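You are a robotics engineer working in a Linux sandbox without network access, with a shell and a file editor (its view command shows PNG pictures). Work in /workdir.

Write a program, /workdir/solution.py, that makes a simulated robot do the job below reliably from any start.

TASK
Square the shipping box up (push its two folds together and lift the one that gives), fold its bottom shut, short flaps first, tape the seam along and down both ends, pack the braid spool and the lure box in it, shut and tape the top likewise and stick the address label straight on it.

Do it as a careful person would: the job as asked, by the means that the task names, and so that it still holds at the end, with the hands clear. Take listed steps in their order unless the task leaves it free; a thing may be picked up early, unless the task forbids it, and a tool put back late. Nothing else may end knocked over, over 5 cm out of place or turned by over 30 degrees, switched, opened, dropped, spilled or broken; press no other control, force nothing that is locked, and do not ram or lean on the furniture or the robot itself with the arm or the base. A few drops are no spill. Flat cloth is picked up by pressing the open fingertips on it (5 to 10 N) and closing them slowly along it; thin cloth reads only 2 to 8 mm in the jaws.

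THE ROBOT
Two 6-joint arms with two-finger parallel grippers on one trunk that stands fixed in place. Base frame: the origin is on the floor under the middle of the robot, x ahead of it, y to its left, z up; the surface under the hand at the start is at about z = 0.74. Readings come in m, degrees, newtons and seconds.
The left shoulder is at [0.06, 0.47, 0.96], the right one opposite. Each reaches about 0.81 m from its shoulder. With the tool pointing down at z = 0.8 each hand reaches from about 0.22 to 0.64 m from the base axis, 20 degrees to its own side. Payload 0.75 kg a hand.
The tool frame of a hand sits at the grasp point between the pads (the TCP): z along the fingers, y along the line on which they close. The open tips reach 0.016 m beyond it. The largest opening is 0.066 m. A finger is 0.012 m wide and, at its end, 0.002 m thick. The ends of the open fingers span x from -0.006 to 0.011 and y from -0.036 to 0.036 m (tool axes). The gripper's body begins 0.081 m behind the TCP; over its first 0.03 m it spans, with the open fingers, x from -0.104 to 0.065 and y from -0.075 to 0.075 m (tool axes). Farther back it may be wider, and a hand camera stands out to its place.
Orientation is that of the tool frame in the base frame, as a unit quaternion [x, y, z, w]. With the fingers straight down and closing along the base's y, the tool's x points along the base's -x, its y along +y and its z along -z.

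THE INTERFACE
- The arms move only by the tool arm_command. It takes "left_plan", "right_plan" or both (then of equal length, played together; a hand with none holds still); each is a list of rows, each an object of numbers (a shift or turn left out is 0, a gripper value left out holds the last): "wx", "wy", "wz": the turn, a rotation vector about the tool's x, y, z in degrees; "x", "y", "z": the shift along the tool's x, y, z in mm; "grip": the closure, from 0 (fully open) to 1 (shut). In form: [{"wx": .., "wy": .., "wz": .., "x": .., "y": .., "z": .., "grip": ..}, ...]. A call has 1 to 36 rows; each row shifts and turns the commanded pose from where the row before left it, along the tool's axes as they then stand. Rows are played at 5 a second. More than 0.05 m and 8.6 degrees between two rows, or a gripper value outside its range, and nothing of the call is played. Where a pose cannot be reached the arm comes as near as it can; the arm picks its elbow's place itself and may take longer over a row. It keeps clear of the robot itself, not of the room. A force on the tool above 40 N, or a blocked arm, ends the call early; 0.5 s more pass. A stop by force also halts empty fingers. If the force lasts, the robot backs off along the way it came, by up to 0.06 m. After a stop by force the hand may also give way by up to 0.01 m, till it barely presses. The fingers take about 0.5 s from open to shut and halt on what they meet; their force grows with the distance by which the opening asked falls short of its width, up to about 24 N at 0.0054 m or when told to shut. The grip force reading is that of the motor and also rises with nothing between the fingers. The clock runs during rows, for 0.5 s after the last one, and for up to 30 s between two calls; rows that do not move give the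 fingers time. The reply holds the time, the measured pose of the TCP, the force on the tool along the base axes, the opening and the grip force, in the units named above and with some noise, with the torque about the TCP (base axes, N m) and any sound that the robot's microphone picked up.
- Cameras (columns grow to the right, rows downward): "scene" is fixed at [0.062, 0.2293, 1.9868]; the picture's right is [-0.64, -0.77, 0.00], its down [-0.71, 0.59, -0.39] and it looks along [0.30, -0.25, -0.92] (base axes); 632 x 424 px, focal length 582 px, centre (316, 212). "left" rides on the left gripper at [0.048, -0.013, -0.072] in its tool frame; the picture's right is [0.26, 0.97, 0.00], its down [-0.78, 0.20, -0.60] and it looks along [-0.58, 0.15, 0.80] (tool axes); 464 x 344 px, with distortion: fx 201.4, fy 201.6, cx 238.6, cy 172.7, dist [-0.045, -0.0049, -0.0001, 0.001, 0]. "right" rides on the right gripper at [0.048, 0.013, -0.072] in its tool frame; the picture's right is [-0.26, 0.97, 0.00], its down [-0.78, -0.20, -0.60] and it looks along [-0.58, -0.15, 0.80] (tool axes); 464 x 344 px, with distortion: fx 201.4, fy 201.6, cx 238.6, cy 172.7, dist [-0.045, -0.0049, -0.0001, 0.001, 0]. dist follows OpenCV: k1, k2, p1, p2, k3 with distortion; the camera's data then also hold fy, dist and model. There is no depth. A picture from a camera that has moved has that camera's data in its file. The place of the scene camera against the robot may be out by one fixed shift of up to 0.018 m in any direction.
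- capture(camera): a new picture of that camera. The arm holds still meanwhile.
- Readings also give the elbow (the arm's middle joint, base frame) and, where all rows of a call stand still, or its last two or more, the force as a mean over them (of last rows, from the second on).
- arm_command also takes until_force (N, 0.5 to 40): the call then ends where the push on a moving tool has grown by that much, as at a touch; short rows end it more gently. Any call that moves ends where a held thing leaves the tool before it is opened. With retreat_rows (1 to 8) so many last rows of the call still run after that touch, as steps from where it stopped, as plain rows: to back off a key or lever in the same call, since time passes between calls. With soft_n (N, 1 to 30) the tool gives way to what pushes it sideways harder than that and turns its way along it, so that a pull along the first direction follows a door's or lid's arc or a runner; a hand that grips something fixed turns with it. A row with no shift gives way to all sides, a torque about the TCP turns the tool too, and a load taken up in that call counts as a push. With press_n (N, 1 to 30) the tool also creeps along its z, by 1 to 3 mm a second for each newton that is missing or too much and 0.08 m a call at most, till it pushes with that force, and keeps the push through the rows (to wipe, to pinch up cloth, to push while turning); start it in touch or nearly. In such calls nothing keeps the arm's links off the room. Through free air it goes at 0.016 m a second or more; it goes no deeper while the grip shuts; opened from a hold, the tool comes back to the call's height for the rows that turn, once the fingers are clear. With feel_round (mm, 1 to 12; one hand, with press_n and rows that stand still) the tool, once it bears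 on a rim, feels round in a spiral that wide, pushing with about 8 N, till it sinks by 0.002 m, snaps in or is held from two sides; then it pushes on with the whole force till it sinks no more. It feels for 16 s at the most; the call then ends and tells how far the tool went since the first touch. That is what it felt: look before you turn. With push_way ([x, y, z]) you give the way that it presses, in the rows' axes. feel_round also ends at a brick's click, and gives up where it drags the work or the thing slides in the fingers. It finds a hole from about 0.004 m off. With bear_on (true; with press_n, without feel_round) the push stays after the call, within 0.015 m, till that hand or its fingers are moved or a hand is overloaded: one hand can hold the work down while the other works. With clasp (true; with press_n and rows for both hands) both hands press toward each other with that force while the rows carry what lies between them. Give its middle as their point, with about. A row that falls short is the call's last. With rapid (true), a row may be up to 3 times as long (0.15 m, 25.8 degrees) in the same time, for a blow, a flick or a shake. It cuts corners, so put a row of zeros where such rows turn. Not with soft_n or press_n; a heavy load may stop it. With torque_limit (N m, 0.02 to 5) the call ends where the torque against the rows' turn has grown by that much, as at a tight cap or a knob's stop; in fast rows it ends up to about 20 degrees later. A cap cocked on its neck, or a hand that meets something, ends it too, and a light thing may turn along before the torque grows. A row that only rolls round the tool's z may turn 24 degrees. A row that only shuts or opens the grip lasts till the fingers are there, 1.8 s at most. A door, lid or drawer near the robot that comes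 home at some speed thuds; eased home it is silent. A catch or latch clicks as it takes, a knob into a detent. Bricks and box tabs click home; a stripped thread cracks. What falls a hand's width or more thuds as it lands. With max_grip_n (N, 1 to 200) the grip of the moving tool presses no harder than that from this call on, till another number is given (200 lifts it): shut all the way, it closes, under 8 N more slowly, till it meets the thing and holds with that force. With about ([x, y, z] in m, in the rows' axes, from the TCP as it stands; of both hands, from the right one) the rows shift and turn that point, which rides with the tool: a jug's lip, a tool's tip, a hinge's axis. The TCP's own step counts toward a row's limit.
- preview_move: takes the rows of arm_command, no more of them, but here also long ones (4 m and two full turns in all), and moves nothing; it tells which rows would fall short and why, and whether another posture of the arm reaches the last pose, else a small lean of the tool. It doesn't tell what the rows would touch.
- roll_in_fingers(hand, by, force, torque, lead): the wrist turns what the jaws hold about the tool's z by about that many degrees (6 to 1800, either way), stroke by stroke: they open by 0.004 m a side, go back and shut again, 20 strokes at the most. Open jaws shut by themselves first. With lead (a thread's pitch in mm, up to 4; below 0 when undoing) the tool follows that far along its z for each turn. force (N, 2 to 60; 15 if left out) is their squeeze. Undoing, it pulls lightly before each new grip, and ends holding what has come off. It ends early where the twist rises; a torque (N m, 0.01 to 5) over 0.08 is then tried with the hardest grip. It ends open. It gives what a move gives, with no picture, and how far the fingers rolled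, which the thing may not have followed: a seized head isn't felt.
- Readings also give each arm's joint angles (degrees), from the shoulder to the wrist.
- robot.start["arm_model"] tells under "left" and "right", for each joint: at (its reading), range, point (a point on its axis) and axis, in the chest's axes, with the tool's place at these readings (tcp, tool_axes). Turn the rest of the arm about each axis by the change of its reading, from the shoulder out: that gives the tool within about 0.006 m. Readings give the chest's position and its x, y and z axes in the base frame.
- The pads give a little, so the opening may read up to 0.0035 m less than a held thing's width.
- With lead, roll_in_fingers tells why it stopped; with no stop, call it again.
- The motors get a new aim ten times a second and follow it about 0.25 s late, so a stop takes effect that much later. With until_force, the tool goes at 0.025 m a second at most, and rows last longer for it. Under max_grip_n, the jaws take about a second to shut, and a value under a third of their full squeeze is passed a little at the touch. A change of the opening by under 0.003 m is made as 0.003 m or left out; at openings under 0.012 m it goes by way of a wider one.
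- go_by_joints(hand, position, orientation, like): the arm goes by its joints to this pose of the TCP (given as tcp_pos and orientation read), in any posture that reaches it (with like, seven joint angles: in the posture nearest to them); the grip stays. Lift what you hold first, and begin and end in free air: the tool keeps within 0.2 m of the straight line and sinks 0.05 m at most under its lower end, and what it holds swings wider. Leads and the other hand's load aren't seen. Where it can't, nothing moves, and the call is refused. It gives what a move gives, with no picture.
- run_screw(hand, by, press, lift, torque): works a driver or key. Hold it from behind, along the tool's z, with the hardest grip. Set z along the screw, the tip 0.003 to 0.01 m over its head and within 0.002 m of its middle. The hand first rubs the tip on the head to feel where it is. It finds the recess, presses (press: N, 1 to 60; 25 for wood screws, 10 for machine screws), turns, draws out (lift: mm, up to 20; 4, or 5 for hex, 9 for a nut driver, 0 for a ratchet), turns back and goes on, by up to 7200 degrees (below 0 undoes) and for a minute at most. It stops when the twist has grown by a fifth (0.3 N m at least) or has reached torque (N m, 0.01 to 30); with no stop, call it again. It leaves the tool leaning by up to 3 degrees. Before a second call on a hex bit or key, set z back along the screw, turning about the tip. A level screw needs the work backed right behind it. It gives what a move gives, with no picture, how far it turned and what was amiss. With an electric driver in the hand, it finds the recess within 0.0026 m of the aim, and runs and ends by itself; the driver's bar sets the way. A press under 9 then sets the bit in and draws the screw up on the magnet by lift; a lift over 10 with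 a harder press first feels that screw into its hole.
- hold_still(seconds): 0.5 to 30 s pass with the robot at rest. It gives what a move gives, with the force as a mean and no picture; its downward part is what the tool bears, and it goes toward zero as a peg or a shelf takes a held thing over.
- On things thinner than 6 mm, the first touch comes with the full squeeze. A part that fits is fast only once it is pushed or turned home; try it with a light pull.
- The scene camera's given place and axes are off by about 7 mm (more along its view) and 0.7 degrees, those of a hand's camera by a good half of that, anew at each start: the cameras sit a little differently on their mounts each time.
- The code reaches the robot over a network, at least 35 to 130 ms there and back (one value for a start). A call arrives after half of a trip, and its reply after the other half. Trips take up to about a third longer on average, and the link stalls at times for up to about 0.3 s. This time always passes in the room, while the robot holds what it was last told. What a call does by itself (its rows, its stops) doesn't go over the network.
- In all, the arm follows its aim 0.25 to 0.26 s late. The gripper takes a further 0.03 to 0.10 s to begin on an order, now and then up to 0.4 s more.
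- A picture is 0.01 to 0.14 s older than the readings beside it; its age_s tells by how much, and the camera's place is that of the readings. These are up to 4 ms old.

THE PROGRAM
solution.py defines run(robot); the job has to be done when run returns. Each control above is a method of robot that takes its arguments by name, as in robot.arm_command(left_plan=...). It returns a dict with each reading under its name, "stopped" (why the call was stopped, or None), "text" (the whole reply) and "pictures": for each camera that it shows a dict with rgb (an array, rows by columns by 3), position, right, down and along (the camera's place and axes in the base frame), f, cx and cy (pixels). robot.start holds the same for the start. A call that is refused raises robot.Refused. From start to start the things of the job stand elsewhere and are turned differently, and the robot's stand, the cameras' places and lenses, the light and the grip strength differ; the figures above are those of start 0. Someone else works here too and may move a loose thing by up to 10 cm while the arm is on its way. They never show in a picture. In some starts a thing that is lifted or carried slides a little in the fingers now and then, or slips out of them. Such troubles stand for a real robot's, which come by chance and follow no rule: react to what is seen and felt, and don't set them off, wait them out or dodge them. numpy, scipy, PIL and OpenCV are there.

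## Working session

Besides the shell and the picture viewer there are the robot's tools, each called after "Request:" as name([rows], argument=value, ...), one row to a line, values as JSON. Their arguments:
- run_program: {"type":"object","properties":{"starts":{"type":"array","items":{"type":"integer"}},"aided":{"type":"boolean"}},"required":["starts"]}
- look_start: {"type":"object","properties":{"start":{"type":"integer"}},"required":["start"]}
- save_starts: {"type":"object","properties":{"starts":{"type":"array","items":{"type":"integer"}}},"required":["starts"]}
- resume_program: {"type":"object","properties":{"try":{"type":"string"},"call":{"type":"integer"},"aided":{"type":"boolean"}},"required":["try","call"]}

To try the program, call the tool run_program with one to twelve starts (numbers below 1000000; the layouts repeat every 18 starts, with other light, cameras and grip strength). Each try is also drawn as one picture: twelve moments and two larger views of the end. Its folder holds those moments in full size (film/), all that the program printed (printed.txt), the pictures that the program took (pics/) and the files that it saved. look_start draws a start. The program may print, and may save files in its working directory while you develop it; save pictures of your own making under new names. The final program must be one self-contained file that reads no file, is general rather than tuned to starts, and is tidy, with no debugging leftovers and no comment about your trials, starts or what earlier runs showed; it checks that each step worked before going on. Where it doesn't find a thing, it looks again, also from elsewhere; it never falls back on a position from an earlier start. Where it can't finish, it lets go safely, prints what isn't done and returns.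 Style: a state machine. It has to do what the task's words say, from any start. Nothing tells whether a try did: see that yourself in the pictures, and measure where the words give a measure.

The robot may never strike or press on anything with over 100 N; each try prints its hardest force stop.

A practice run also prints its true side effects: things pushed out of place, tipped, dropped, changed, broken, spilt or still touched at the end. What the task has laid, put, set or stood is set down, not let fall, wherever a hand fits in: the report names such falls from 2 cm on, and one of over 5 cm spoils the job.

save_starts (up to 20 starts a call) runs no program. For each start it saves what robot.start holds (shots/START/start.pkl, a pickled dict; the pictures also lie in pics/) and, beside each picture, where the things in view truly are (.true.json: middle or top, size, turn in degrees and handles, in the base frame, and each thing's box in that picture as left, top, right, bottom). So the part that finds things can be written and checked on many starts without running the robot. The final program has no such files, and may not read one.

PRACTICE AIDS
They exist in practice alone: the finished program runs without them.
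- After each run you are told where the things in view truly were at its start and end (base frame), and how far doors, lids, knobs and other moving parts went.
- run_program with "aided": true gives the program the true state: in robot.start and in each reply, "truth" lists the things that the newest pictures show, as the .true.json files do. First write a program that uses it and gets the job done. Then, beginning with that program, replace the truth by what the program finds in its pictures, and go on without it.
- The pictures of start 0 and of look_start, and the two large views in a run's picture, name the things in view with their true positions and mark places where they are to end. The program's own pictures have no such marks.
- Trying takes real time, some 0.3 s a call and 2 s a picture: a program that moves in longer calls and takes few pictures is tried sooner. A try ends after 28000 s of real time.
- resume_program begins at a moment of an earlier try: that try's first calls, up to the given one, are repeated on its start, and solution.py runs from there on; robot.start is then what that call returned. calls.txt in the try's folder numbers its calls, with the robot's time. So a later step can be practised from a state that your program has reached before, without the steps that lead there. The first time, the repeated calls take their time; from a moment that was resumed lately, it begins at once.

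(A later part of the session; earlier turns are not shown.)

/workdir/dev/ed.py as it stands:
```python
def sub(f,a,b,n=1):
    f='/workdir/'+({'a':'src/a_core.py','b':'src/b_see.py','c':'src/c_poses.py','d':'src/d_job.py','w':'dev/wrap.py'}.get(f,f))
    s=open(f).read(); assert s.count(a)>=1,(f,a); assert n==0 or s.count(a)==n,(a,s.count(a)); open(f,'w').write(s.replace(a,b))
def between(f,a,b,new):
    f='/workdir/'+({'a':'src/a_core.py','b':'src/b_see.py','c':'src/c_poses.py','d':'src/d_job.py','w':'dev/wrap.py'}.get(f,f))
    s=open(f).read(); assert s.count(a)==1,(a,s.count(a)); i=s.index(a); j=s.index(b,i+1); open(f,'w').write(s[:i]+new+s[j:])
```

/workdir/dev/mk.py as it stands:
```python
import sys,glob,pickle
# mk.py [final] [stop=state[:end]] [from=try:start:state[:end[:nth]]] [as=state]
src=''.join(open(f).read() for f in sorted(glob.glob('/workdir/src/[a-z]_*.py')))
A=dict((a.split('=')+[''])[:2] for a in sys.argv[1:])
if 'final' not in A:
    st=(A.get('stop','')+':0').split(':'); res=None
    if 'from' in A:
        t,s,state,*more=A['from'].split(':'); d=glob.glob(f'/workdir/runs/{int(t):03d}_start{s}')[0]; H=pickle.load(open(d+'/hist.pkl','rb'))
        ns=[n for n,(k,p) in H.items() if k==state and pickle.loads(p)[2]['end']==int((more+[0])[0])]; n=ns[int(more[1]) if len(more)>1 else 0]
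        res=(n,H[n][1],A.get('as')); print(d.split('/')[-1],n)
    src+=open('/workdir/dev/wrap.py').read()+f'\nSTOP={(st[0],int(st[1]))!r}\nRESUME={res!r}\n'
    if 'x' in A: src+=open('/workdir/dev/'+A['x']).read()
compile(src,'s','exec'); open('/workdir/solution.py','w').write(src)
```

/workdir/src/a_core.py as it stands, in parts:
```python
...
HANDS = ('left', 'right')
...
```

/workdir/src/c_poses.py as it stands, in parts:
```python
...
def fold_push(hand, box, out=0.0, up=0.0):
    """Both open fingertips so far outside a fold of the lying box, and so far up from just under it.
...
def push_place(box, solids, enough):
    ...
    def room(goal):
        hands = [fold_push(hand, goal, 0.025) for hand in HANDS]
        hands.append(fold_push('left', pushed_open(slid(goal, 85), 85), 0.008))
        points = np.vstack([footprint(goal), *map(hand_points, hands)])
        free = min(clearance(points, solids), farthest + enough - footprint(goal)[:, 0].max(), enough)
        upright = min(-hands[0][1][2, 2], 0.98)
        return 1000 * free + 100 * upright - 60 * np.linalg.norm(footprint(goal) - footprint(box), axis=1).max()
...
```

```bash
cd /workdir/dev; python3 plan.py > /tmp/plan_a.txt; cat /tmp/plan_a.txt; cd ..; cp -r src src_115; python3 - <<'E'
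import sys; sys.path.insert(0,'dev')
from ed import *
sub('c',"hands = [fold_push(hand, goal, 0.025) for hand in HANDS]","hands = [fold_push(hand, goal, 0.025) for hand in HANDS] + [fold_push('left', goal, 0.04)]")
E
python3 dev/mk.py; cd dev; python3 plan.py > /tmp/plan_b.txt; diff /tmp/plan_a.txt /tmp/plan_b.txt | grep '^>'
```

```text
0: [ 0.4   -0.175] 0 -> [ 0.45 -0.17] 0 lean 5 endreach 95 t3.7 foot-spool 4, foot-label 5, foot-gun 8, l-label 6
1: [ 0.359 -0.092] -17 -> [ 0.4   -0.102] -8 lean 5 endreach 142 t3.4 foot-spool 6, foot-gun 3, l-spool 11, r-gun 6, end-spool 12
2: [ 0.4   -0.175] 0 -> [ 0.4   -0.155] 0 lean 5 endreach 103 t3.7 end-spool 12
3: [ 0.4   -0.225] 0 -> [ 0.4   -0.215] 4 lean 5 endreach 58 t4.4 end-spool 12
4: [ 0.45  -0.175] 0 -> [ 0.4 -0.2] -4 lean 5 endreach 71 t3.7 foot-spool 10, foot-gun 9, r-gun 6, end-spool 12
5: [ 0.404 -0.249] 13 -> [ 0.4   -0.239] 12 lean 5 endreach 38 t4.8 foot-spool -0, foot-gun -2, l-spool 6, r-gun 4, end-spool 12
6: [ 0.351 -0.184] 15 -> [ 0.4   -0.214] 12 lean 5 endreach 57 t3.7 
7: [ 0.4   -0.175] 0 -> [ 0.4   -0.155] 0 lean 5 endreach 103 t3.8 end-spool 12
8: [ 0.45  -0.225] 0 -> [ 0.42  -0.225] 12 lean 5 endreach 49 t4.4 foot-gun 11
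9: [ 0.365 -0.134] 16 -> [ 0.4   -0.089] 12 lean 5 endreach 145 t3.3 end-spool 12
10: [ 0.392 -0.205] 9 -> [ 0.42  -0.185] 12 lean 5 endreach 79 t4.0 foot-gun 11, r-gun 11
11: [ 0.45  -0.225] 0 -> [ 0.45  -0.205] 0 lean 8 endreach 69 t4.4 
12: [ 0.42  -0.204] 13 -> [ 0.42  -0.229] 12 lean 5 endreach 46 t4.1 end-spool 12
13: [ 0.468 -0.217] 6 -> [ 0.4   -0.197] 8 lean 5 endreach 71 t4.2 end-spool 12
14: [ 0.383 -0.191] 2 -> [ 0.4   -0.196] 4 lean 5 endreach 72 t3.9 end-spool 12
15: [ 0.42  -0.131] -9 -> [ 0.4   -0.121] -8 lean 5 endreach 129 t3.5 
16: [ 0.488 -0.155] 17 -> [ 0.42 -0.14] 0 lean 5 endreach 115 t3.2 end-spool 12
17: [ 0.457 -0.204] 7 -> [ 0.44  -0.194] 0 lean 5 endreach 76 t2.7 end-spool 12
> 0: [ 0.4   -0.175] 0 -> [ 0.43  -0.175] -4 lean 5 endreach 91 t4.7 foot-spool 3, foot-gun 1, r-gun 3
> 1: [ 0.359 -0.092] -17 -> [ 0.4   -0.102] -8 lean 5 endreach 142 t4.4 foot-spool 6, foot-gun 3, l-spool 11, r-gun 6, end-spool 12
> 2: [ 0.4   -0.175] 0 -> [ 0.4   -0.165] 4 lean 5 endreach 95 t4.9 end-spool 12
> 3: [ 0.4   -0.225] 0 -> [ 0.4   -0.215] 4 lean 5 endreach 58 t6.3 end-spool 12
> 4: [ 0.45  -0.175] 0 -> [ 0.4   -0.205] -4 lean 5 endreach 67 t5.0 foot-gun 7, r-gun 6, end-spool 12
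> 5: [ 0.404 -0.249] 13 -> [ 0.41  -0.234] 4 lean 5 endreach 44 t7.1 foot-spool 0, foot-gun 1, l-spool 6, r-gun 10, end-spool 12
> 6: [ 0.351 -0.184] 15 -> [ 0.4   -0.219] 12 lean 5 endreach 53 t4.8 foot-gun 11
> 7: [ 0.4   -0.175] 0 -> [ 0.4   -0.165] 4 lean 5 endreach 95 t4.8 end-spool 12
> 8: [ 0.45  -0.225] 0 -> [ 0.42  -0.225] 12 lean 5 endreach 49 t5.7 foot-gun 11
> 9: [ 0.365 -0.134] 16 -> [ 0.4   -0.089] 12 lean 5 endreach 145 t4.4 end-spool 12
> 10: [ 0.392 -0.205] 9 -> [ 0.4 -0.2] -4 lean 5 endreach 71 t5.1 
> 11: [ 0.45  -0.225] 0 -> [ 0.45  -0.215] 4 lean 5 endreach 60 t5.9 
> 12: [ 0.42  -0.204] 13 -> [ 0.42  -0.239] 12 lean 5 endreach 38 t5.1 end-spool 12
> 13: [ 0.468 -0.217] 6 -> [ 0.4   -0.197] 8 lean 5 endreach 71 t5.2 end-spool 12
> 14: [ 0.383 -0.191] 2 -> [ 0.4   -0.206] 4 lean 5 endreach 65 t4.8 end-spool 12
> 15: [ 0.42  -0.131] -9 -> [ 0.4   -0.121] -8 lean 5 endreach 129 t4.0 
> 16: [ 0.488 -0.155] 17 -> [ 0.41 -0.14] 4 lean 5 endreach 113 t3.6 foot-lure 11, end-spool 12
> 17: [ 0.457 -0.204] 7 -> [ 0.42  -0.204] 4 lean 5 endreach 67 t2.8 end-spool 12
```

```bash
cd /workdir; cp src_115/c_poses.py src/c_poses.py; python3 dev/mk.py; diff -r src src_115 && echo same; tail -5 solution.py
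```

```text
same
    except Exception as e:
        import traceback; log(traceback.format_exc()); print('EXC',repr(e)[:200])

STOP=('', 0)
RESUME=None
```

Request:
run_program(starts=[39,42,49,54,65,55,56,59], aided=true)

```text
start 39: the program ran to its end; ended at 1275 s after 625 calls; force stops 1, the hardest at 40 N; side effects: none; picture: runs/116_start39/film.png
truly, at the start (base frame, m): braid spool middle [0.383, 0.111, 0.76], turned -95.0 degrees; shipping box inside top [0.355, -0.14, 0.828], turned -90.0 degrees; lure box middle [0.283, 0.071, 0.757], turned 96.0 degrees; address label middle [0.52, 0.09, 0.815], turned -90.0 degrees; shipping box left wall middle [0.4, -0.105, 0.749], turned to 2.0 degrees (shut 90.0, open 0.0); shipping box back wall middle [0.4, -0.31, 0.752], turned to 178.0 degrees (shut 90.0, open 0.0); shipping box front bottom flap middle [0.306, -0.14, 0.742], turned to 0.0 degrees (shut 90.0, open 0.0); shipping box left bottom flap middle [0.31, -0.105, 0.749], turned to 0.0 degrees (shut 90.0, open 0.0); shipping box back bottom flap middle [0.306, -0.31, 0.752], turned to 0.0 degrees (shut 90.0, open 0.0); shipping box front top flap middle [0.494, -0.14, 0.742], turned to 0.0 degrees (shut 90.0, open 0.0); shipping box left top flap middle [0.49, -0.105, 0.749], turned to 0.0 degrees (shut 90.0, open 0.0); shipping box back top flap middle [0.494, -0.31, 0.752], turned to 0.0 degrees (shut 90.0, open 0.0); label feeder middle [0.546, 0.09, 0.777], turned -90.0 degrees; leaflet middle [0.734, -0.225, 0.873], turned -90.0 degrees; red tape gun middle [0.414, -0.541, 0.769], turned 10.0 degrees
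truly, at the end (base frame, m): shipping box middle [0.421, -0.056, 0.792], turned -31.0 degrees; address label middle [0.403, -0.099, 0.845], turned -121.0 degrees; black crank grip middle [0.43, 0.435, 0.766], turned -90.0 degrees; flanged drag sleeve middle [0.43, 0.52, 0.759], turned -90.0 degrees; red tape gun middle [0.419, -0.545, 0.769], turned 9.0 degrees; gold cap nut middle [0.5, 0.45, 0.757], turned -90.0 degrees; black drag washer middle [0.5, 0.52, 0.759], turned -90.0 degrees; parts board middle [0.505, 0.535, 0.751], turned -90.0 degrees; crank arm middle [0.573, 0.46, 0.772], turned 180.0 degrees; shipping box back top flap middle [0.36, -0.172, 0.843], turned to 90.2 degrees (shut 90.0, open 0.0); shipping box back wall middle [0.338, -0.209, 0.792], turned to 92.1 degrees (shut 90.0, open 0.0); shipping box right top flap middle [0.447, -0.174, 0.839], turned to 90.0 degrees (shut 90.0, open 0.0)
truly, parts that move: shipping box left wall turns from 90 (shut) to 0 (open) degrees: 2 at the start, 2 to 135 on the way, 87.9 at the end; shipping box back wall turns from 90 (shut) to 0 (open) degrees: 178 at the start, 45 to 178 on the way, 92.1 at the end; shipping box front bottom flap turns from 90 (shut) to 0 (open) degrees: 0 at the start, -11.3 to 90.3 on the way, 90 at the end; shipping box left bottom flap turns from 90 (shut) to 0 (open) degrees: 0 at the start, 0 to 144.5 on the way, 89.7 at the end; shipping box back bottom flap turns from 90 (shut) to 0 (open) degrees: 0 at the start, -11 to 90.3 on the way, 90 at the end; shipping box front top flap turns from 90 (shut) to 0 (open) degrees: 0 at the start, -0.6 to 90.3 on the way, 90.3 at the end; shipping box left top flap turns from 90 (shut) to 0 (open) degrees: 0 at the start, -1.4 to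 143.8 on the way, 90 at the end; shipping box back top flap turns from 90 (shut) to 0 (open) degrees: 0 at the start, -1.2 to 90.3 on the way, 90.2 at the end
Trouble in lift_fold: stopped in row 3 (left hand): the force on the tool passed its limit at 40 N (the readings are from after the stop); the commanded pose is now the measured one
The box is packed, taped and labelled.

start 42: the program ran to its end; ended at 1139 s after 582 calls; force stops 0; side effects: none; picture: runs/116_start42/film.png
truly, at the start (base frame, m): shipping box middle [0.329, -0.102, 0.742], turned -75.0 degrees; braid spool middle [0.303, 0.189, 0.76], turned 84.0 degrees; shipping box inside top [0.286, -0.114, 0.828], turned -75.0 degrees; lure box middle [0.405, 0.12, 0.757], turned -109.0 degrees; address label middle [0.552, 0.164, 0.815], turned -93.0 degrees; shipping box left wall middle [0.32, -0.068, 0.749], turned to 2.0 degrees (shut 90.0, open 0.0); shipping box left bottom flap middle [0.233, -0.092, 0.749], turned to 0.0 degrees (shut 90.0, open 0.0); shipping box front bottom flap middle [0.239, -0.127, 0.742], turned to 0.0 degrees (shut 90.0, open 0.0); shipping box back wall middle [0.374, -0.266, 0.752], turned to 178.0 degrees (shut 90.0, open 0.0); shipping box back bottom flap middle [0.283, -0.291, 0.752], turned to 0.0 degrees (shut 90.0, open 0.0); shipping box left top flap middle [0.407, -0.045, 0.749], turned to 0.0 degrees (shut 90.0, open 0.0); shipping box front top flap middle [0.42, -0.078, 0.742], turned to 0.0 degrees (shut 90.0, open 0.0); shipping box right wall middle [0.383, -0.3, 0.745], turned to 2.0 degrees (shut 90.0, open 0.0); shipping box back top flap middle [0.464, -0.241, 0.752], turned to 0.0 degrees (shut 90.0, open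 0.0); shipping box right bottom flap middle [0.296, -0.324, 0.745], turned to -0.0 degrees (shut 90.0, open 0.0); shipping box right top flap middle [0.47, -0.276, 0.745], turned to -0.0 degrees (shut 90.0, open 0.0)
truly, at the end (base frame, m): address label middle [0.415, -0.07, 0.845], turned -124.0 degrees; black crank grip middle [0.43, 0.485, 0.766], turned -90.0 degrees; red tape gun middle [0.432, -0.536, 0.769], turned -2.0 degrees; flanged drag sleeve middle [0.43, 0.57, 0.759], turned -90.0 degrees; gold cap nut middle [0.5, 0.5, 0.757], turned -90.0 degrees; black drag washer middle [0.5, 0.57, 0.759], turned -90.0 degrees; parts board middle [0.505, 0.585, 0.751], turned -90.0 degrees; crank arm middle [0.573, 0.51, 0.772], turned -180.0 degrees
truly, parts that move: shipping box left wall turns from 90 (shut) to 0 (open) degrees: 2 at the start, 2 to 135 on the way, 87.8 at the end; shipping box left bottom flap turns from 90 (shut) to 0 (open) degrees: 0 at the start, 0 to 143.7 on the way, 89.7 at the end; shipping box front bottom flap turns from 90 (shut) to 0 (open) degrees: 0 at the start, -10.8 to 90.3 on the way, 90 at the end; shipping box back wall turns from 90 (shut) to 0 (open) degrees: 178 at the start, 45 to 178 on the way, 92.2 at the end; shipping box back bottom flap turns from 90 (shut) to 0 (open) degrees: 0 at the start, -12.3 to 90.3 on the way, 90 at the end; shipping box left top flap turns from 90 (shut) to 0 (open) degrees: 0 at the start, -1.5 to 143.7 on the way, 90 at the end; shipping box front top flap turns from 90 (shut) to 0 (open) degrees: 0 at the start, 0 to 90.3 on the way, 90.3 at the end; shipping box right wall turns from 90 (shut) to 0 (open) degrees: 2 at the start, 2 to 135 on the way, 87.8 at the end
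The box is packed, taped and labelled.

start 49: the program ran to its end; ended at 1151 s after 582 calls; force stops 0; side effects: none; picture: runs/116_start49/film.png
truly, at the start (base frame, m): shipping box middle [0.459, -0.132, 0.742], turned -84.0 degrees; braid spool middle [0.429, 0.101, 0.76], turned 48.0 degrees; shipping box inside top [0.414, -0.137, 0.828], turned -84.0 degrees; lure box middle [0.316, 0.144, 0.757], turned 75.0 degrees; address label middle [0.55, 0.08, 0.815], turned -87.0 degrees; shipping box left bottom flap middle [0.366, -0.107, 0.749], turned to 0.0 degrees (shut 90.0, open 0.0); label feeder middle [0.576, 0.081, 0.777], turned -87.0 degrees; shipping box front bottom flap middle [0.365, -0.142, 0.742], turned to 0.0 degrees (shut 90.0, open 0.0); shipping box left wall middle [0.455, -0.097, 0.749], turned to 2.0 degrees (shut 90.0, open 0.0); shipping box left top flap middle [0.545, -0.088, 0.749], turned to 0.0 degrees (shut 90.0, open 0.0); shipping box back bottom flap middle [0.383, -0.311, 0.752], turned to 0.0 degrees (shut 90.0, open 0.0); shipping box front top flap middle [0.552, -0.123, 0.742], turned to 0.0 degrees (shut 90.0, open 0.0); shipping box back wall middle [0.476, -0.301, 0.752], turned to 178.0 degrees (shut 90.0, open 0.0)
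truly, at the end (base frame, m): shipping box middle [0.421, -0.054, 0.792], turned -29.0 degrees; address label middle [0.402, -0.097, 0.845], turned -119.0 degrees; black crank grip middle [0.48, 0.435, 0.766], turned -90.0 degrees; red tape gun middle [0.449, -0.523, 0.769], turned 15.0 degrees; flanged drag sleeve middle [0.48, 0.52, 0.759], turned -90.0 degrees; gold cap nut middle [0.55, 0.45, 0.757], turned -90.0 degrees; black drag washer middle [0.55, 0.52, 0.759], turned -90.0 degrees; parts board middle [0.555, 0.535, 0.751], turned -90.0 degrees; shipping box back wall middle [0.342, -0.209, 0.792], turned to 92.0 degrees (shut 90.0, open 0.0); shipping box back top flap middle [0.363, -0.171, 0.843], turned to 90.1 degrees (shut 90.0, open 0.0); crank arm middle [0.623, 0.46, 0.772], turned 180.0 degrees; shipping box right top flap middle [0.45, -0.171, 0.839], turned to 90.0 degrees (shut 90.0, open 0.0)
truly, parts that move: shipping box left bottom flap turns from 90 (shut) to 0 (open) degrees: 0 at the start, 0 to 143.7 on the way, 89.7 at the end; shipping box front bottom flap turns from 90 (shut) to 0 (open) degrees: 0 at the start, -9.9 to 90.3 on the way, 90 at the end; shipping box left wall turns from 90 (shut) to 0 (open) degrees: 2 at the start, 2 to 135 on the way, 88 at the end; shipping box left top flap turns from 90 (shut) to 0 (open) degrees: 0 at the start, -1.2 to 143.4 on the way, 90 at the end; shipping box back bottom flap turns from 90 (shut) to 0 (open) degrees: 0 at the start, -11 to 90.3 on the way, 90 at the end; shipping box front top flap turns from 90 (shut) to 0 (open) degrees: 0 at the start, 0 to 90.3 on the way, 90.3 at the end; shipping box back wall turns from 90 (shut) to 0 (open) degrees: 178 at the start, 45 to 178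 on the way, 92 at the end; shipping box back top flap turns from 90 (shut) to 0 (open) degrees: 0 at the start, -1.9 to 90.3 on the way, 90.1 at the end
The box is packed, taped and labelled.

start 54: the program ran to its end; ended at 1056 s after 554 calls; force stops 0; side effects: none; picture: runs/116_start54/film.png
truly, at the start (base frame, m): braid spool middle [0.358, 0.067, 0.76], turned -87.0 degrees; shipping box inside top [0.355, -0.09, 0.828], turned -90.0 degrees; lure box middle [0.29, 0.14, 0.757], turned -87.0 degrees; address label middle [0.52, 0.14, 0.815], turned -90.0 degrees; shipping box front bottom flap middle [0.306, -0.09, 0.742], turned to 0.0 degrees (shut 90.0, open 0.0); shipping box left bottom flap middle [0.31, -0.055, 0.749], turned to 0.0 degrees (shut 90.0, open 0.0); shipping box left wall middle [0.4, -0.055, 0.749], turned to 2.0 degrees (shut 90.0, open 0.0); shipping box back bottom flap middle [0.306, -0.26, 0.752], turned to 0.0 degrees (shut 90.0, open 0.0); shipping box back wall middle [0.4, -0.26, 0.752], turned to 178.0 degrees (shut 90.0, open 0.0); label feeder middle [0.546, 0.14, 0.777], turned -90.0 degrees; shipping box left top flap middle [0.49, -0.055, 0.749], turned to 0.0 degrees (shut 90.0, open 0.0); shipping box front top flap middle [0.494, -0.09, 0.742], turned to 0.0 degrees (shut 90.0, open 0.0); shipping box back top flap middle [0.494, -0.26, 0.752], turned to 0.0 degrees (shut 90.0, open 0.0); black crank grip middle [0.43, 0.485, 0.766], turned -90.0 degrees
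truly, at the end (base frame, m): shipping box middle [0.441, -0.034, 0.792], turned -32.0 degrees; address label middle [0.52, 0.14, 0.815], turned -90.0 degrees; black crank grip middle [0.43, 0.485, 0.766], turned -90.0 degrees; flanged drag sleeve middle [0.43, 0.57, 0.759], turned -90.0 degrees; gold cap nut middle [0.5, 0.5, 0.757], turned -90.0 degrees; black drag washer middle [0.5, 0.57, 0.759], turned -90.0 degrees; red tape gun middle [0.38, -0.297, 0.767], turned -1.0 degrees; parts board middle [0.505, 0.585, 0.751], turned -90.0 degrees; crank arm middle [0.573, 0.51, 0.772], turned 180.0 degrees; shipping box back wall middle [0.354, -0.185, 0.792], turned to 92.0 degrees (shut 90.0, open 0.0); shipping box back top flap middle [0.377, -0.148, 0.843], turned to 90.2 degrees (shut 90.0, open 0.0)
truly, parts that move: shipping box front bottom flap turns from 90 (shut) to 0 (open) degrees: 0 at the start, -10.8 to 90.3 on the way, 90 at the end; shipping box left bottom flap turns from 90 (shut) to 0 (open) degrees: 0 at the start, 0 to 144.3 on the way, 89.7 at the end; shipping box left wall turns from 90 (shut) to 0 (open) degrees: 2 at the start, 2 to 135 on the way, 88 at the end; shipping box back bottom flap turns from 90 (shut) to 0 (open) degrees: 0 at the start, -11.3 to 90.3 on the way, 90 at the end; shipping box back wall turns from 90 (shut) to 0 (open) degrees: 178 at the start, 45 to 178 on the way, 92 at the end; shipping box left top flap turns from 90 (shut) to 0 (open) degrees: 0 at the start, -1.4 to 143.3 on the way, 90 at the end; shipping box front top flap turns from 90 (shut) to 0 (open) degrees: 0 at the start, 0 to 90.3 on the way, 90.3 at the end; shipping box back top flap turns from 90 (shut) to 0 (open) degrees: 0 at the start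, -1.7 to 90.3 on the way, 90.2 at the end
Trouble in fetch_gun: stopped in row 8 (right hand): the held thing left the tool; the commanded pose is now the measured one
Trouble in return_gun: stopped in row 5 (right hand): the held thing left the tool; the commanded pose is now the measured one
Not done: tape the top, stick the label on, put the tape gun back

start 65: the program ran to its end; ended at 1038 s after 457 calls; force stops 0; side effects: none; picture: runs/116_start65/film.png
truly, at the start (base frame, m): braid spool middle [0.493, 0.155, 0.76], turned 89.0 degrees; shipping box inside top [0.405, -0.14, 0.828], turned -90.0 degrees; lure box middle [0.323, 0.164, 0.757], turned -91.0 degrees; address label middle [0.57, 0.09, 0.815], turned -90.0 degrees; shipping box back bottom flap middle [0.356, -0.31, 0.752], turned to 0.0 degrees (shut 90.0, open 0.0); shipping box front bottom flap middle [0.356, -0.14, 0.742], turned to 0.0 degrees (shut 90.0, open 0.0); shipping box left bottom flap middle [0.36, -0.105, 0.749], turned to 0.0 degrees (shut 90.0, open 0.0); shipping box back wall middle [0.45, -0.31, 0.752], turned to 178.0 degrees (shut 90.0, open 0.0); shipping box left wall middle [0.45, -0.105, 0.749], turned to 2.0 degrees (shut 90.0, open 0.0); shipping box back top flap middle [0.544, -0.31, 0.752], turned to 0.0 degrees (shut 90.0, open 0.0); shipping box front top flap middle [0.544, -0.14, 0.742], turned to 0.0 degrees (shut 90.0, open 0.0); shipping box left top flap middle [0.54, -0.105, 0.749], turned to 0.0 degrees (shut 90.0, open 0.0); label feeder middle [0.596, 0.09, 0.777], turned -90.0 degrees; red tape gun middle [0.464, -0.541, 0.769], turned 10.0 degrees; black crank grip middle [0.48, 0.435, 0.766], turned -90.0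 degrees
truly, at the end (base frame, m): shipping box middle [0.448, -0.038, 0.792], turned -37.0 degrees; braid spool middle [0.369, -0.12, 0.766], turned -7.0 degrees; shipping box inside top [0.396, -0.108, 0.748], turned -37.0 degrees; lure box middle [0.441, -0.14, 0.765], turned -125.0 degrees; address label middle [0.57, 0.09, 0.815], turned -90.0 degrees; black crank grip middle [0.48, 0.435, 0.766], turned -90.0 degrees; flanged drag sleeve middle [0.48, 0.52, 0.759], turned -90.0 degrees; red tape gun middle [0.475, -0.543, 0.769], turned 9.0 degrees; gold cap nut middle [0.55, 0.45, 0.757], turned -90.0 degrees; black drag washer middle [0.55, 0.52, 0.759], turned -90.0 degrees; shipping box back top flap middle [0.347, -0.179, 0.886], turned to 1.3 degrees (shut 90.0, open 0.0); parts board middle [0.555, 0.535, 0.751], turned -90.0 degrees; crank arm middle [0.623, 0.46, 0.772], turned 180.0 degrees
truly, parts that move: shipping box back bottom flap turns from 90 (shut) to 0 (open) degrees: 0 at the start, -12.7 to 90.3 on the way, 90 at the end; shipping box front bottom flap turns from 90 (shut) to 0 (open) degrees: 0 at the start, -11.6 to 90.3 on the way, 90 at the end; shipping box left bottom flap turns from 90 (shut) to 0 (open) degrees: 0 at the start, 0 to 144.2 on the way, 89.7 at the end; shipping box back wall turns from 90 (shut) to 0 (open) degrees: 178 at the start, 45 to 178 on the way, 91.4 at the end; shipping box left wall turns from 90 (shut) to 0 (open) degrees: 2 at the start, 2 to 135 on the way, 88.6 at the end; shipping box back top flap turns from 90 (shut) to 0 (open) degrees: 0 at the start, -1.6 to 1.9 on the way, 1.3 at the end; shipping box front top flap turns from 90 (shut) to 0 (open) degrees: 0 at the start, 0 to 7.1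 on the way, 0.9 at the end; shipping box left top flap turns from 90 (shut) to 0 (open) degrees: 0 at the start, -1.6 to 142.9 on the way, 86.9 at the end
Trouble in pick_item: stopped in row 5 (left hand): the held thing left the tool; the commanded pose is now the measured one
Not done: fold the top shut, tape the top, stick the label on

start 55: the program ran to its end; ended at 1153 s after 575 calls; force stops 0; side effects: none; picture: runs/116_start55/film.png
truly, at the start (base frame, m): shipping box middle [0.384, -0.011, 0.742], turned -107.0 degrees; braid spool middle [0.436, 0.177, 0.76], turned -137.0 degrees; shipping box inside top [0.341, 0.002, 0.828], turned -107.0 degrees; lure box middle [0.342, 0.328, 0.757], turned 112.0 degrees; address label middle [0.551, 0.245, 0.815], turned -115.0 degrees; shipping box front bottom flap middle [0.294, 0.016, 0.742], turned to 0.0 degrees (shut 90.0, open 0.0); shipping box left bottom flap middle [0.307, 0.049, 0.749], turned to 0.0 degrees (shut 90.0, open 0.0); shipping box left wall middle [0.394, 0.023, 0.749], turned to 2.0 degrees (shut 90.0, open 0.0); shipping box back bottom flap middle [0.245, -0.147, 0.752], turned to 0.0 degrees (shut 90.0, open 0.0); shipping box back wall middle [0.335, -0.174, 0.752], turned to 178.0 degrees (shut 90.0, open 0.0); shipping box left top flap middle [0.48, -0.003, 0.749], turned to 0.0 degrees (shut 90.0, open 0.0); shipping box front top flap middle [0.474, -0.038, 0.742], turned to 0.0 degrees (shut 90.0, open 0.0); shipping box back top flap middle [0.425, -0.2, 0.752], turned to 0.0 degrees (shut 90.0, open 0.0); label feeder middle [0.575, 0.234, 0.777], turned -115.0 degrees; black crank grip middle [0.43, 0.585, 0.766], turned -90.0 degrees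; gold cap nut middle [0.5, 0.6, 0.757], turned -90.0 degrees
truly, at the end (base frame, m): shipping box middle [0.458, -0.014, 0.792], turned -33.0 degrees; address label middle [0.44, -0.053, 0.845], turned -124.0 degrees; black crank grip middle [0.43, 0.585, 0.766], turned -90.0 degrees; red tape gun middle [0.46, -0.406, 0.769], turned 18.0 degrees; gold cap nut middle [0.5, 0.6, 0.757], turned -90.0 degrees; flanged drag sleeve middle [0.43, 0.67, 0.759], turned -90.0 degrees; black drag washer middle [0.5, 0.67, 0.759], turned -90.0 degrees; label feeder middle [0.575, 0.234, 0.777], turned -115.0 degrees; crank arm middle [0.573, 0.61, 0.772], turned 180.0 degrees
truly, parts that move: shipping box front bottom flap turns from 90 (shut) to 0 (open) degrees: 0 at the start, -10.2 to 90.3 on the way, 90 at the end; shipping box left bottom flap turns from 90 (shut) to 0 (open) degrees: 0 at the start, 0 to 144 on the way, 89.7 at the end; shipping box left wall turns from 90 (shut) to 0 (open) degrees: 2 at the start, 2 to 135 on the way, 88 at the end; shipping box back bottom flap turns from 90 (shut) to 0 (open) degrees: 0 at the start, -10.4 to 90.3 on the way, 90 at the end; shipping box back wall turns from 90 (shut) to 0 (open) degrees: 178 at the start, 45 to 178 on the way, 92 at the end; shipping box left top flap turns from 90 (shut) to 0 (open) degrees: 0 at the start, -0.9 to 143.4 on the way, 90 at the end; shipping box front top flap turns from 90 (shut) to 0 (open) degrees: 0 at the start, -0.4 to 90.3 on the way, 90.3 at the end; shipping box back top flap turns from 90 (shut) to 0 (open) degrees: 0 at the start, -1.8 to 90.3 on the way, 90 at the end
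The box is packed, taped and labelled.

start 56: the program ran to its end; ended at 1332 s after 687 calls; force stops 0; side effects: none; picture: runs/116_start56/film.png
truly, at the start (base frame, m): braid spool middle [0.418, 0.152, 0.76], turned -67.0 degrees; shipping box inside top [0.355, -0.09, 0.828], turned -90.0 degrees; lure box middle [0.254, 0.204, 0.757], turned 94.0 degrees; address label middle [0.52, 0.14, 0.815], turned -90.0 degrees; shipping box left bottom flap middle [0.31, -0.055, 0.749], turned to 0.0 degrees (shut 90.0, open 0.0); shipping box front bottom flap middle [0.306, -0.09, 0.742], turned to 0.0 degrees (shut 90.0, open 0.0); shipping box left wall middle [0.4, -0.055, 0.749], turned to 2.0 degrees (shut 90.0, open 0.0); shipping box back bottom flap middle [0.306, -0.26, 0.752], turned to 0.0 degrees (shut 90.0, open 0.0); label feeder middle [0.546, 0.14, 0.777], turned -90.0 degrees; shipping box back wall middle [0.4, -0.26, 0.752], turned to 178.0 degrees (shut 90.0, open 0.0); shipping box left top flap middle [0.49, -0.055, 0.749], turned to 0.0 degrees (shut 90.0, open 0.0); shipping box front top flap middle [0.494, -0.09, 0.742], turned to 0.0 degrees (shut 90.0, open 0.0); shipping box back top flap middle [0.494, -0.26, 0.752], turned to 0.0 degrees (shut 90.0, open 0.0)
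truly, at the end (base frame, m): address label middle [0.414, -0.07, 0.845], turned -124.0 degrees; black crank grip middle [0.43, 0.485, 0.766], turned -90.0 degrees; red tape gun middle [0.421, -0.493, 0.769], turned 9.0 degrees; flanged drag sleeve middle [0.43, 0.57, 0.759], turned -90.0 degrees; gold cap nut middle [0.5, 0.5, 0.757], turned -90.0 degrees; black drag washer middle [0.5, 0.57, 0.759], turned -90.0 degrees; parts board middle [0.505, 0.585, 0.751], turned -90.0 degrees; crank arm middle [0.573, 0.51, 0.772], turned 180.0 degrees
truly, parts that move: shipping box left bottom flap turns from 90 (shut) to 0 (open) degrees: 0 at the start, 0 to 143.8 on the way, 89.7 at the end; shipping box front bottom flap turns from 90 (shut) to 0 (open) degrees: 0 at the start, -10.2 to 90.3 on the way, 90 at the end; shipping box left wall turns from 90 (shut) to 0 (open) degrees: 2 at the start, 2 to 135 on the way, 88.2 at the end; shipping box back bottom flap turns from 90 (shut) to 0 (open) degrees: 0 at the start, -11 to 90.3 on the way, 90 at the end; shipping box back wall turns from 90 (shut) to 0 (open) degrees: 178 at the start, 45 to 178 on the way, 91.8 at the end; shipping box left top flap turns from 90 (shut) to 0 (open) degrees: 0 at the start, -1.2 to 142.7 on the way, 90 at the end; shipping box front top flap turns from 90 (shut) to 0 (open) degrees: 0 at the start, -1.4 to 90.3 on the way, 90.3 at the end; shipping box back top flap turns from 90 (shut) to 0 (open) degrees: 0 at the start, -2 to 90.3 on the way, 90.1 at the end
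The box is packed, taped and labelled.

start 59: the program ran to its end; ended at 801 s after 389 calls; force stops 1, the hardest at 44 N; side effects: order lure was dropped, not set down; lure box was let fall 9 cm into its place; picture: runs/116_start59/film.png
truly, at the start (base frame, m): shipping box middle [0.385, -0.166, 0.742], turned -77.0 degrees; braid spool middle [0.399, 0.04, 0.76], turned 93.0 degrees; shipping box inside top [0.341, -0.176, 0.828], turned -77.0 degrees; lure box middle [0.338, 0.146, 0.757], turned -33.0 degrees; address label middle [0.56, 0.111, 0.815], turned -92.0 degrees; shipping box left wall middle [0.377, -0.132, 0.749], turned to 2.0 degrees (shut 90.0, open 0.0); shipping box left bottom flap middle [0.289, -0.152, 0.749], turned to 0.0 degrees (shut 90.0, open 0.0); shipping box front bottom flap middle [0.293, -0.187, 0.742], turned to 0.0 degrees (shut 90.0, open 0.0); shipping box left top flap middle [0.464, -0.112, 0.749], turned to 0.0 degrees (shut 90.0, open 0.0); shipping box front top flap middle [0.476, -0.145, 0.742], turned to 0.0 degrees (shut 90.0, open 0.0); shipping box back wall middle [0.423, -0.332, 0.752], turned to 178.0 degrees (shut 90.0, open 0.0); shipping box back bottom flap middle [0.331, -0.353, 0.752], turned to 0.0 degrees (shut 90.0, open 0.0); shipping box back top flap middle [0.514, -0.311, 0.752], turned to 0.0 degrees (shut 90.0, open 0.0); label feeder middle [0.586, 0.11, 0.777], turned -92.0 degrees; leaflet middle [0.725, -0.243, 0.873], turned -92.0 degrees; red tape gun middle [0.414, -0.545, 0.769], turned 7.0 degrees
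truly, at the end (base frame, m): shipping box middle [0.355, 0.0, 0.793], turned 0.0 degrees; braid spool middle [0.4, 0.042, 0.76], turned 93.0 degrees; shipping box inside top [0.355, -0.087, 0.748], turned 0.0 degrees; lure box middle [0.403, -0.136, 0.812], turned -148.0 degrees; address label middle [0.56, 0.111, 0.815], turned -92.0 degrees; black crank grip middle [0.43, 0.435, 0.766], turned -90.0 degrees; flanged drag sleeve middle [0.43, 0.52, 0.759], turned -90.0 degrees; red tape gun middle [0.424, -0.556, 0.769], turned 4.0 degrees; gold cap nut middle [0.5, 0.45, 0.757], turned -90.0 degrees; black drag washer middle [0.5, 0.52, 0.759], turned -90.0 degrees; parts board middle [0.505, 0.535, 0.751], turned -90.0 degrees; shipping box back top flap middle [0.362, -0.175, 0.886], turned to -0.9 degrees (shut 90.0, open 0.0); crank arm middle [0.573, 0.46, 0.772], turned 180.0 degrees
truly, parts that move: shipping box left wall turns from 90 (shut) to 0 (open) degrees: 2 at the start, 2 to 135 on the way, 87.7 at the end; shipping box left bottom flap turns from 90 (shut) to 0 (open) degrees: 0 at the start, 0 to 144.6 on the way, 89.8 at the end; shipping box front bottom flap turns from 90 (shut) to 0 (open) degrees: 0 at the start, -10.5 to 90.3 on the way, 89.9 at the end; shipping box left top flap turns from 90 (shut) to 0 (open) degrees: 0 at the start, -1.3 to 0 on the way, -1.2 at the end; shipping box front top flap turns from 90 (shut) to 0 (open) degrees: 0 at the start, 0 to 18.3 on the way, 5.3 at the end; shipping box back wall turns from 90 (shut) to 0 (open) degrees: 178 at the start, 45 to 178 on the way, 92.3 at the end; shipping box back bottom flap turns from 90 (shut) to 0 (open) degrees: 0 at the start, -11.5 to 90.3 on the way, 90.1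 at the end; shipping box back top flap turns from 90 (shut) to 0 (open) degrees: 0 at the start, -4.9 to 3.3 on the way, -0.9 at the end
Trouble in place_item: stopped in row 2 (left hand): the force on the tool passed its limit at 44 N (the readings are from after the stop); the commanded pose is now the measured one
Not done: pack the box, fold the top shut, tape the top, stick the label on
```

```bash
cd /workdir; dev/S 116 | sed 's/(LIM.-[0-9]*) //g; s/| .*//' | cut -c1-1200
```

```text
39: Su0 PlBl44 PuFo66 LiFo77 (#87stopped in row 3 (left hand): the force on the tool passed its limit) (TROUBLE in lift_fold) Re87 ChOp90 PlBl95 PuFo106 LiFo118 ChOp148 PiFl153 LiBl158 TaFrFl162 OpBo169 ChSq176 FoShFl180 FoLoFl190 ChFl226 FeGu227 StTa240 FiTa264 ReGu302 ChGu315 ChTa317 TuOv323 PlBo342 (T-60,0,Fa) PiIt347 PiIt356 PlIt368 PiIt381 PlIt393 ShEn406 FoShFl410 ShEn416 FoShFl420 FoLoFl430 ChFl466 FeGu467 StTa479 FiTa503 ReGu535 ChGu548 ChTa550 PiLa556 MaRo560 PiLa566 LaLa583 PrLa605 Le624 #625 
42: Su0 PlBl44 PuFo69 LiFo80 ChOp110 PiFl115 LiBl120 TaFrFl125 OpBo132 ChSq139 FoShFl143 ShEn145 FoShFl149 FoLoFl159 ChFl195 FeGu196 StTa208 FiTa232 ReGu264 ChGu277 ChTa279 TuOv285 TuOv288 PlBo306 (T-60,0,Fa) PiIt311 PlIt323 PiIt336 PlIt348 ShEn361 FoShFl365 ShEn371 FoShFl375 FoLoFl385 ChFl421 FeGu422 StTa435 FiTa459 ReGu493 ChGu506 ChTa508 PiLa514 PiLa518 PiLa522 LaLa539 PrLa562 Le581 #582 
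49: Su0 PlBl44 PuFo69 LiFo80 ChOp110 PiFl115 LiBl120 TaFrFl125 OpBo132 ChSq139 FoShFl143 FoLoFl153 ChFl189 FeGu190 StTa202 FiTa226 ReGu264 ChGu277 ChTa279 TuOv284 PlBo303 (T-60,0,Fa) PiIt308 PlIt320 PiIt333 PlIt344 ShEn357 FoShFl361 ShEn367 FoShFl371 FoLoFl381 ChFl417 FeGu418 StTa431 FiTa455 ReGu495 ChGu508 ChTa510 PiLa515 MaRo519 PiLa525 LaLa542 PrLa562 Le581 #582 
54: Su0 PlBl44 PuFo68 LiFo79 ChOp109 PiFl114 LiBl118 TaFrFl123 OpBo130 ChSq137 FoShFl141 FoLoFl151 ChFl187 FeGu188 StTa201 FiTa225 ReGu263 ChGu276 ChTa278 TuOv283 PlBo302 (T-60,0,Fa) PiIt307 PlIt319 PiIt332 PlIt345 ShEn358 FoShFl362 ShEn368 FoShFl372 FoLoFl382 ChFl418 FeGu419 (#429stopped in row 8 (right hand): the held thing left the tool; the com) (TROUBLE in fetch_gun) Re429 ReGu432 ChGu434 ChTa436 (T-100,0,Fa) (T-60,0,Fa) (T-20,0,Fa) (T60,0,Fa) (T100,0,Fa) (T-122,14,Fa) (T-122,30,Fa) (T-122,47,Fa) (T122,14,Fa) (T122,30,Fa) HoFl441 ChFl448 FeGu449 StTa460 FiTa484 ReGu520 (#528thud) (#528stopped in row 5 (right hand): the held thing left the tool; the com) (TROUBLE in return_gun) Re528 ReGu531 ChGu533 FeGu535 FeGu538 FeGu541 FeGu544 FeGu547 Re550 Le553 #554 
55: Su0 PlBl44 PuFo68 LiFo79 ChOp109 PiFl114 LiBl118 TaFrFl122 OpBo129 ChSq136 FoShFl140 FoLoFl150 ChFl186 FeGu187 StTa199 FiTa222 ReGu260 ChGu273 ChTa275 TuOv280 PlBo299 (T-60,0,Fa) PiIt304 PlIt315 PiIt328 PlIt339 ShEn352 FoShFl356 ShEn362 FoShFl366 FoLoFl376 ChFl412 FeGu413 StTa425 FiTa452 ReGu492 ChGu505 ChTa507 PiLa512 PiLa516 LaLa533 PrLa555 Le574 #575 
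56: Su0 PlBl44 PuFo67 LiFo78 ChOp108 PiFl113 LiBl117 TaFrFl122 OpBo129 ChSq136 FoShFl140 FoLoFl150 ChFl186 FeGu187 StTa200 FiTa225 ReGu263 ChGu276 ChTa278 (T-100,0,Fa) (T-60,0,Fa) (T-122,14,Fa) HoFl283 ChFl290 FeGu291 StTa303 FiTa331 ReGu371 ChGu384 ChTa386 TuOv391 PlBo410 (T-60,0,Fa) PiIt415 PlIt427 PiIt440 PlIt452 ShEn465 FoShFl469 ShEn475 FoShFl479 FoLoFl489 ChFl525 FeGu526 StTa539 FiTa566 ReGu608 ChGu621 ChTa623 PiLa628 LaLa645 PrLa667 Le686 #687 
59: Su0 PlBl44 PuFo66 LiFo77 ChOp107 PiFl112 LiBl117 TaFrFl122 OpBo129 ChSq136 FoShFl140 FoLoFl150 ChFl186 FeGu187 StTa200 FiTa224 ReGu262 ChGu275 ChTa277 TuOv283 PlBo302 (T-60,0,Fa) PiIt307 PlIt318 (#327stopped in row 2 (left hand): the force on the tool passed its limit) (TROUBLE in place_item) Re327 PlBo333 (T-60,0,Fa) PlBo343 (T-60,0,Fa) PiIt348 PiIt351 LoIn354 PiIt358 LoIn361 PiIt365 LoIn368 PiIt372 LoIn375 PiIt379 LoIn382 Re386 Le388 #389 
65: Su0 PlBl44 PuFo67 LiFo78 ChOp108 PiFl113 LiBl118 TaFrFl123 OpBo130 ChSq137 FoShFl141 FoLoFl151 ChFl187 FeGu188 StTa201 FiTa225 ReGu263 ChGu276 ChTa278 TuOv284 PlBo304 (T-60,0,Fa) PiIt309 (#323stopped in row 5 (left hand): the held thing left the tool; the comm) (TROUBLE in pick_item) Re323 PiIt326 PlIt340 PiIt353 PlIt366 ShEn379 FoShFl383 ShEn389 FoShFl393 FoShFl403 FoShFl413 FoShFl423 FoShFl433 ShEn439 FoShFl443 Re453 Le456 #457 
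```

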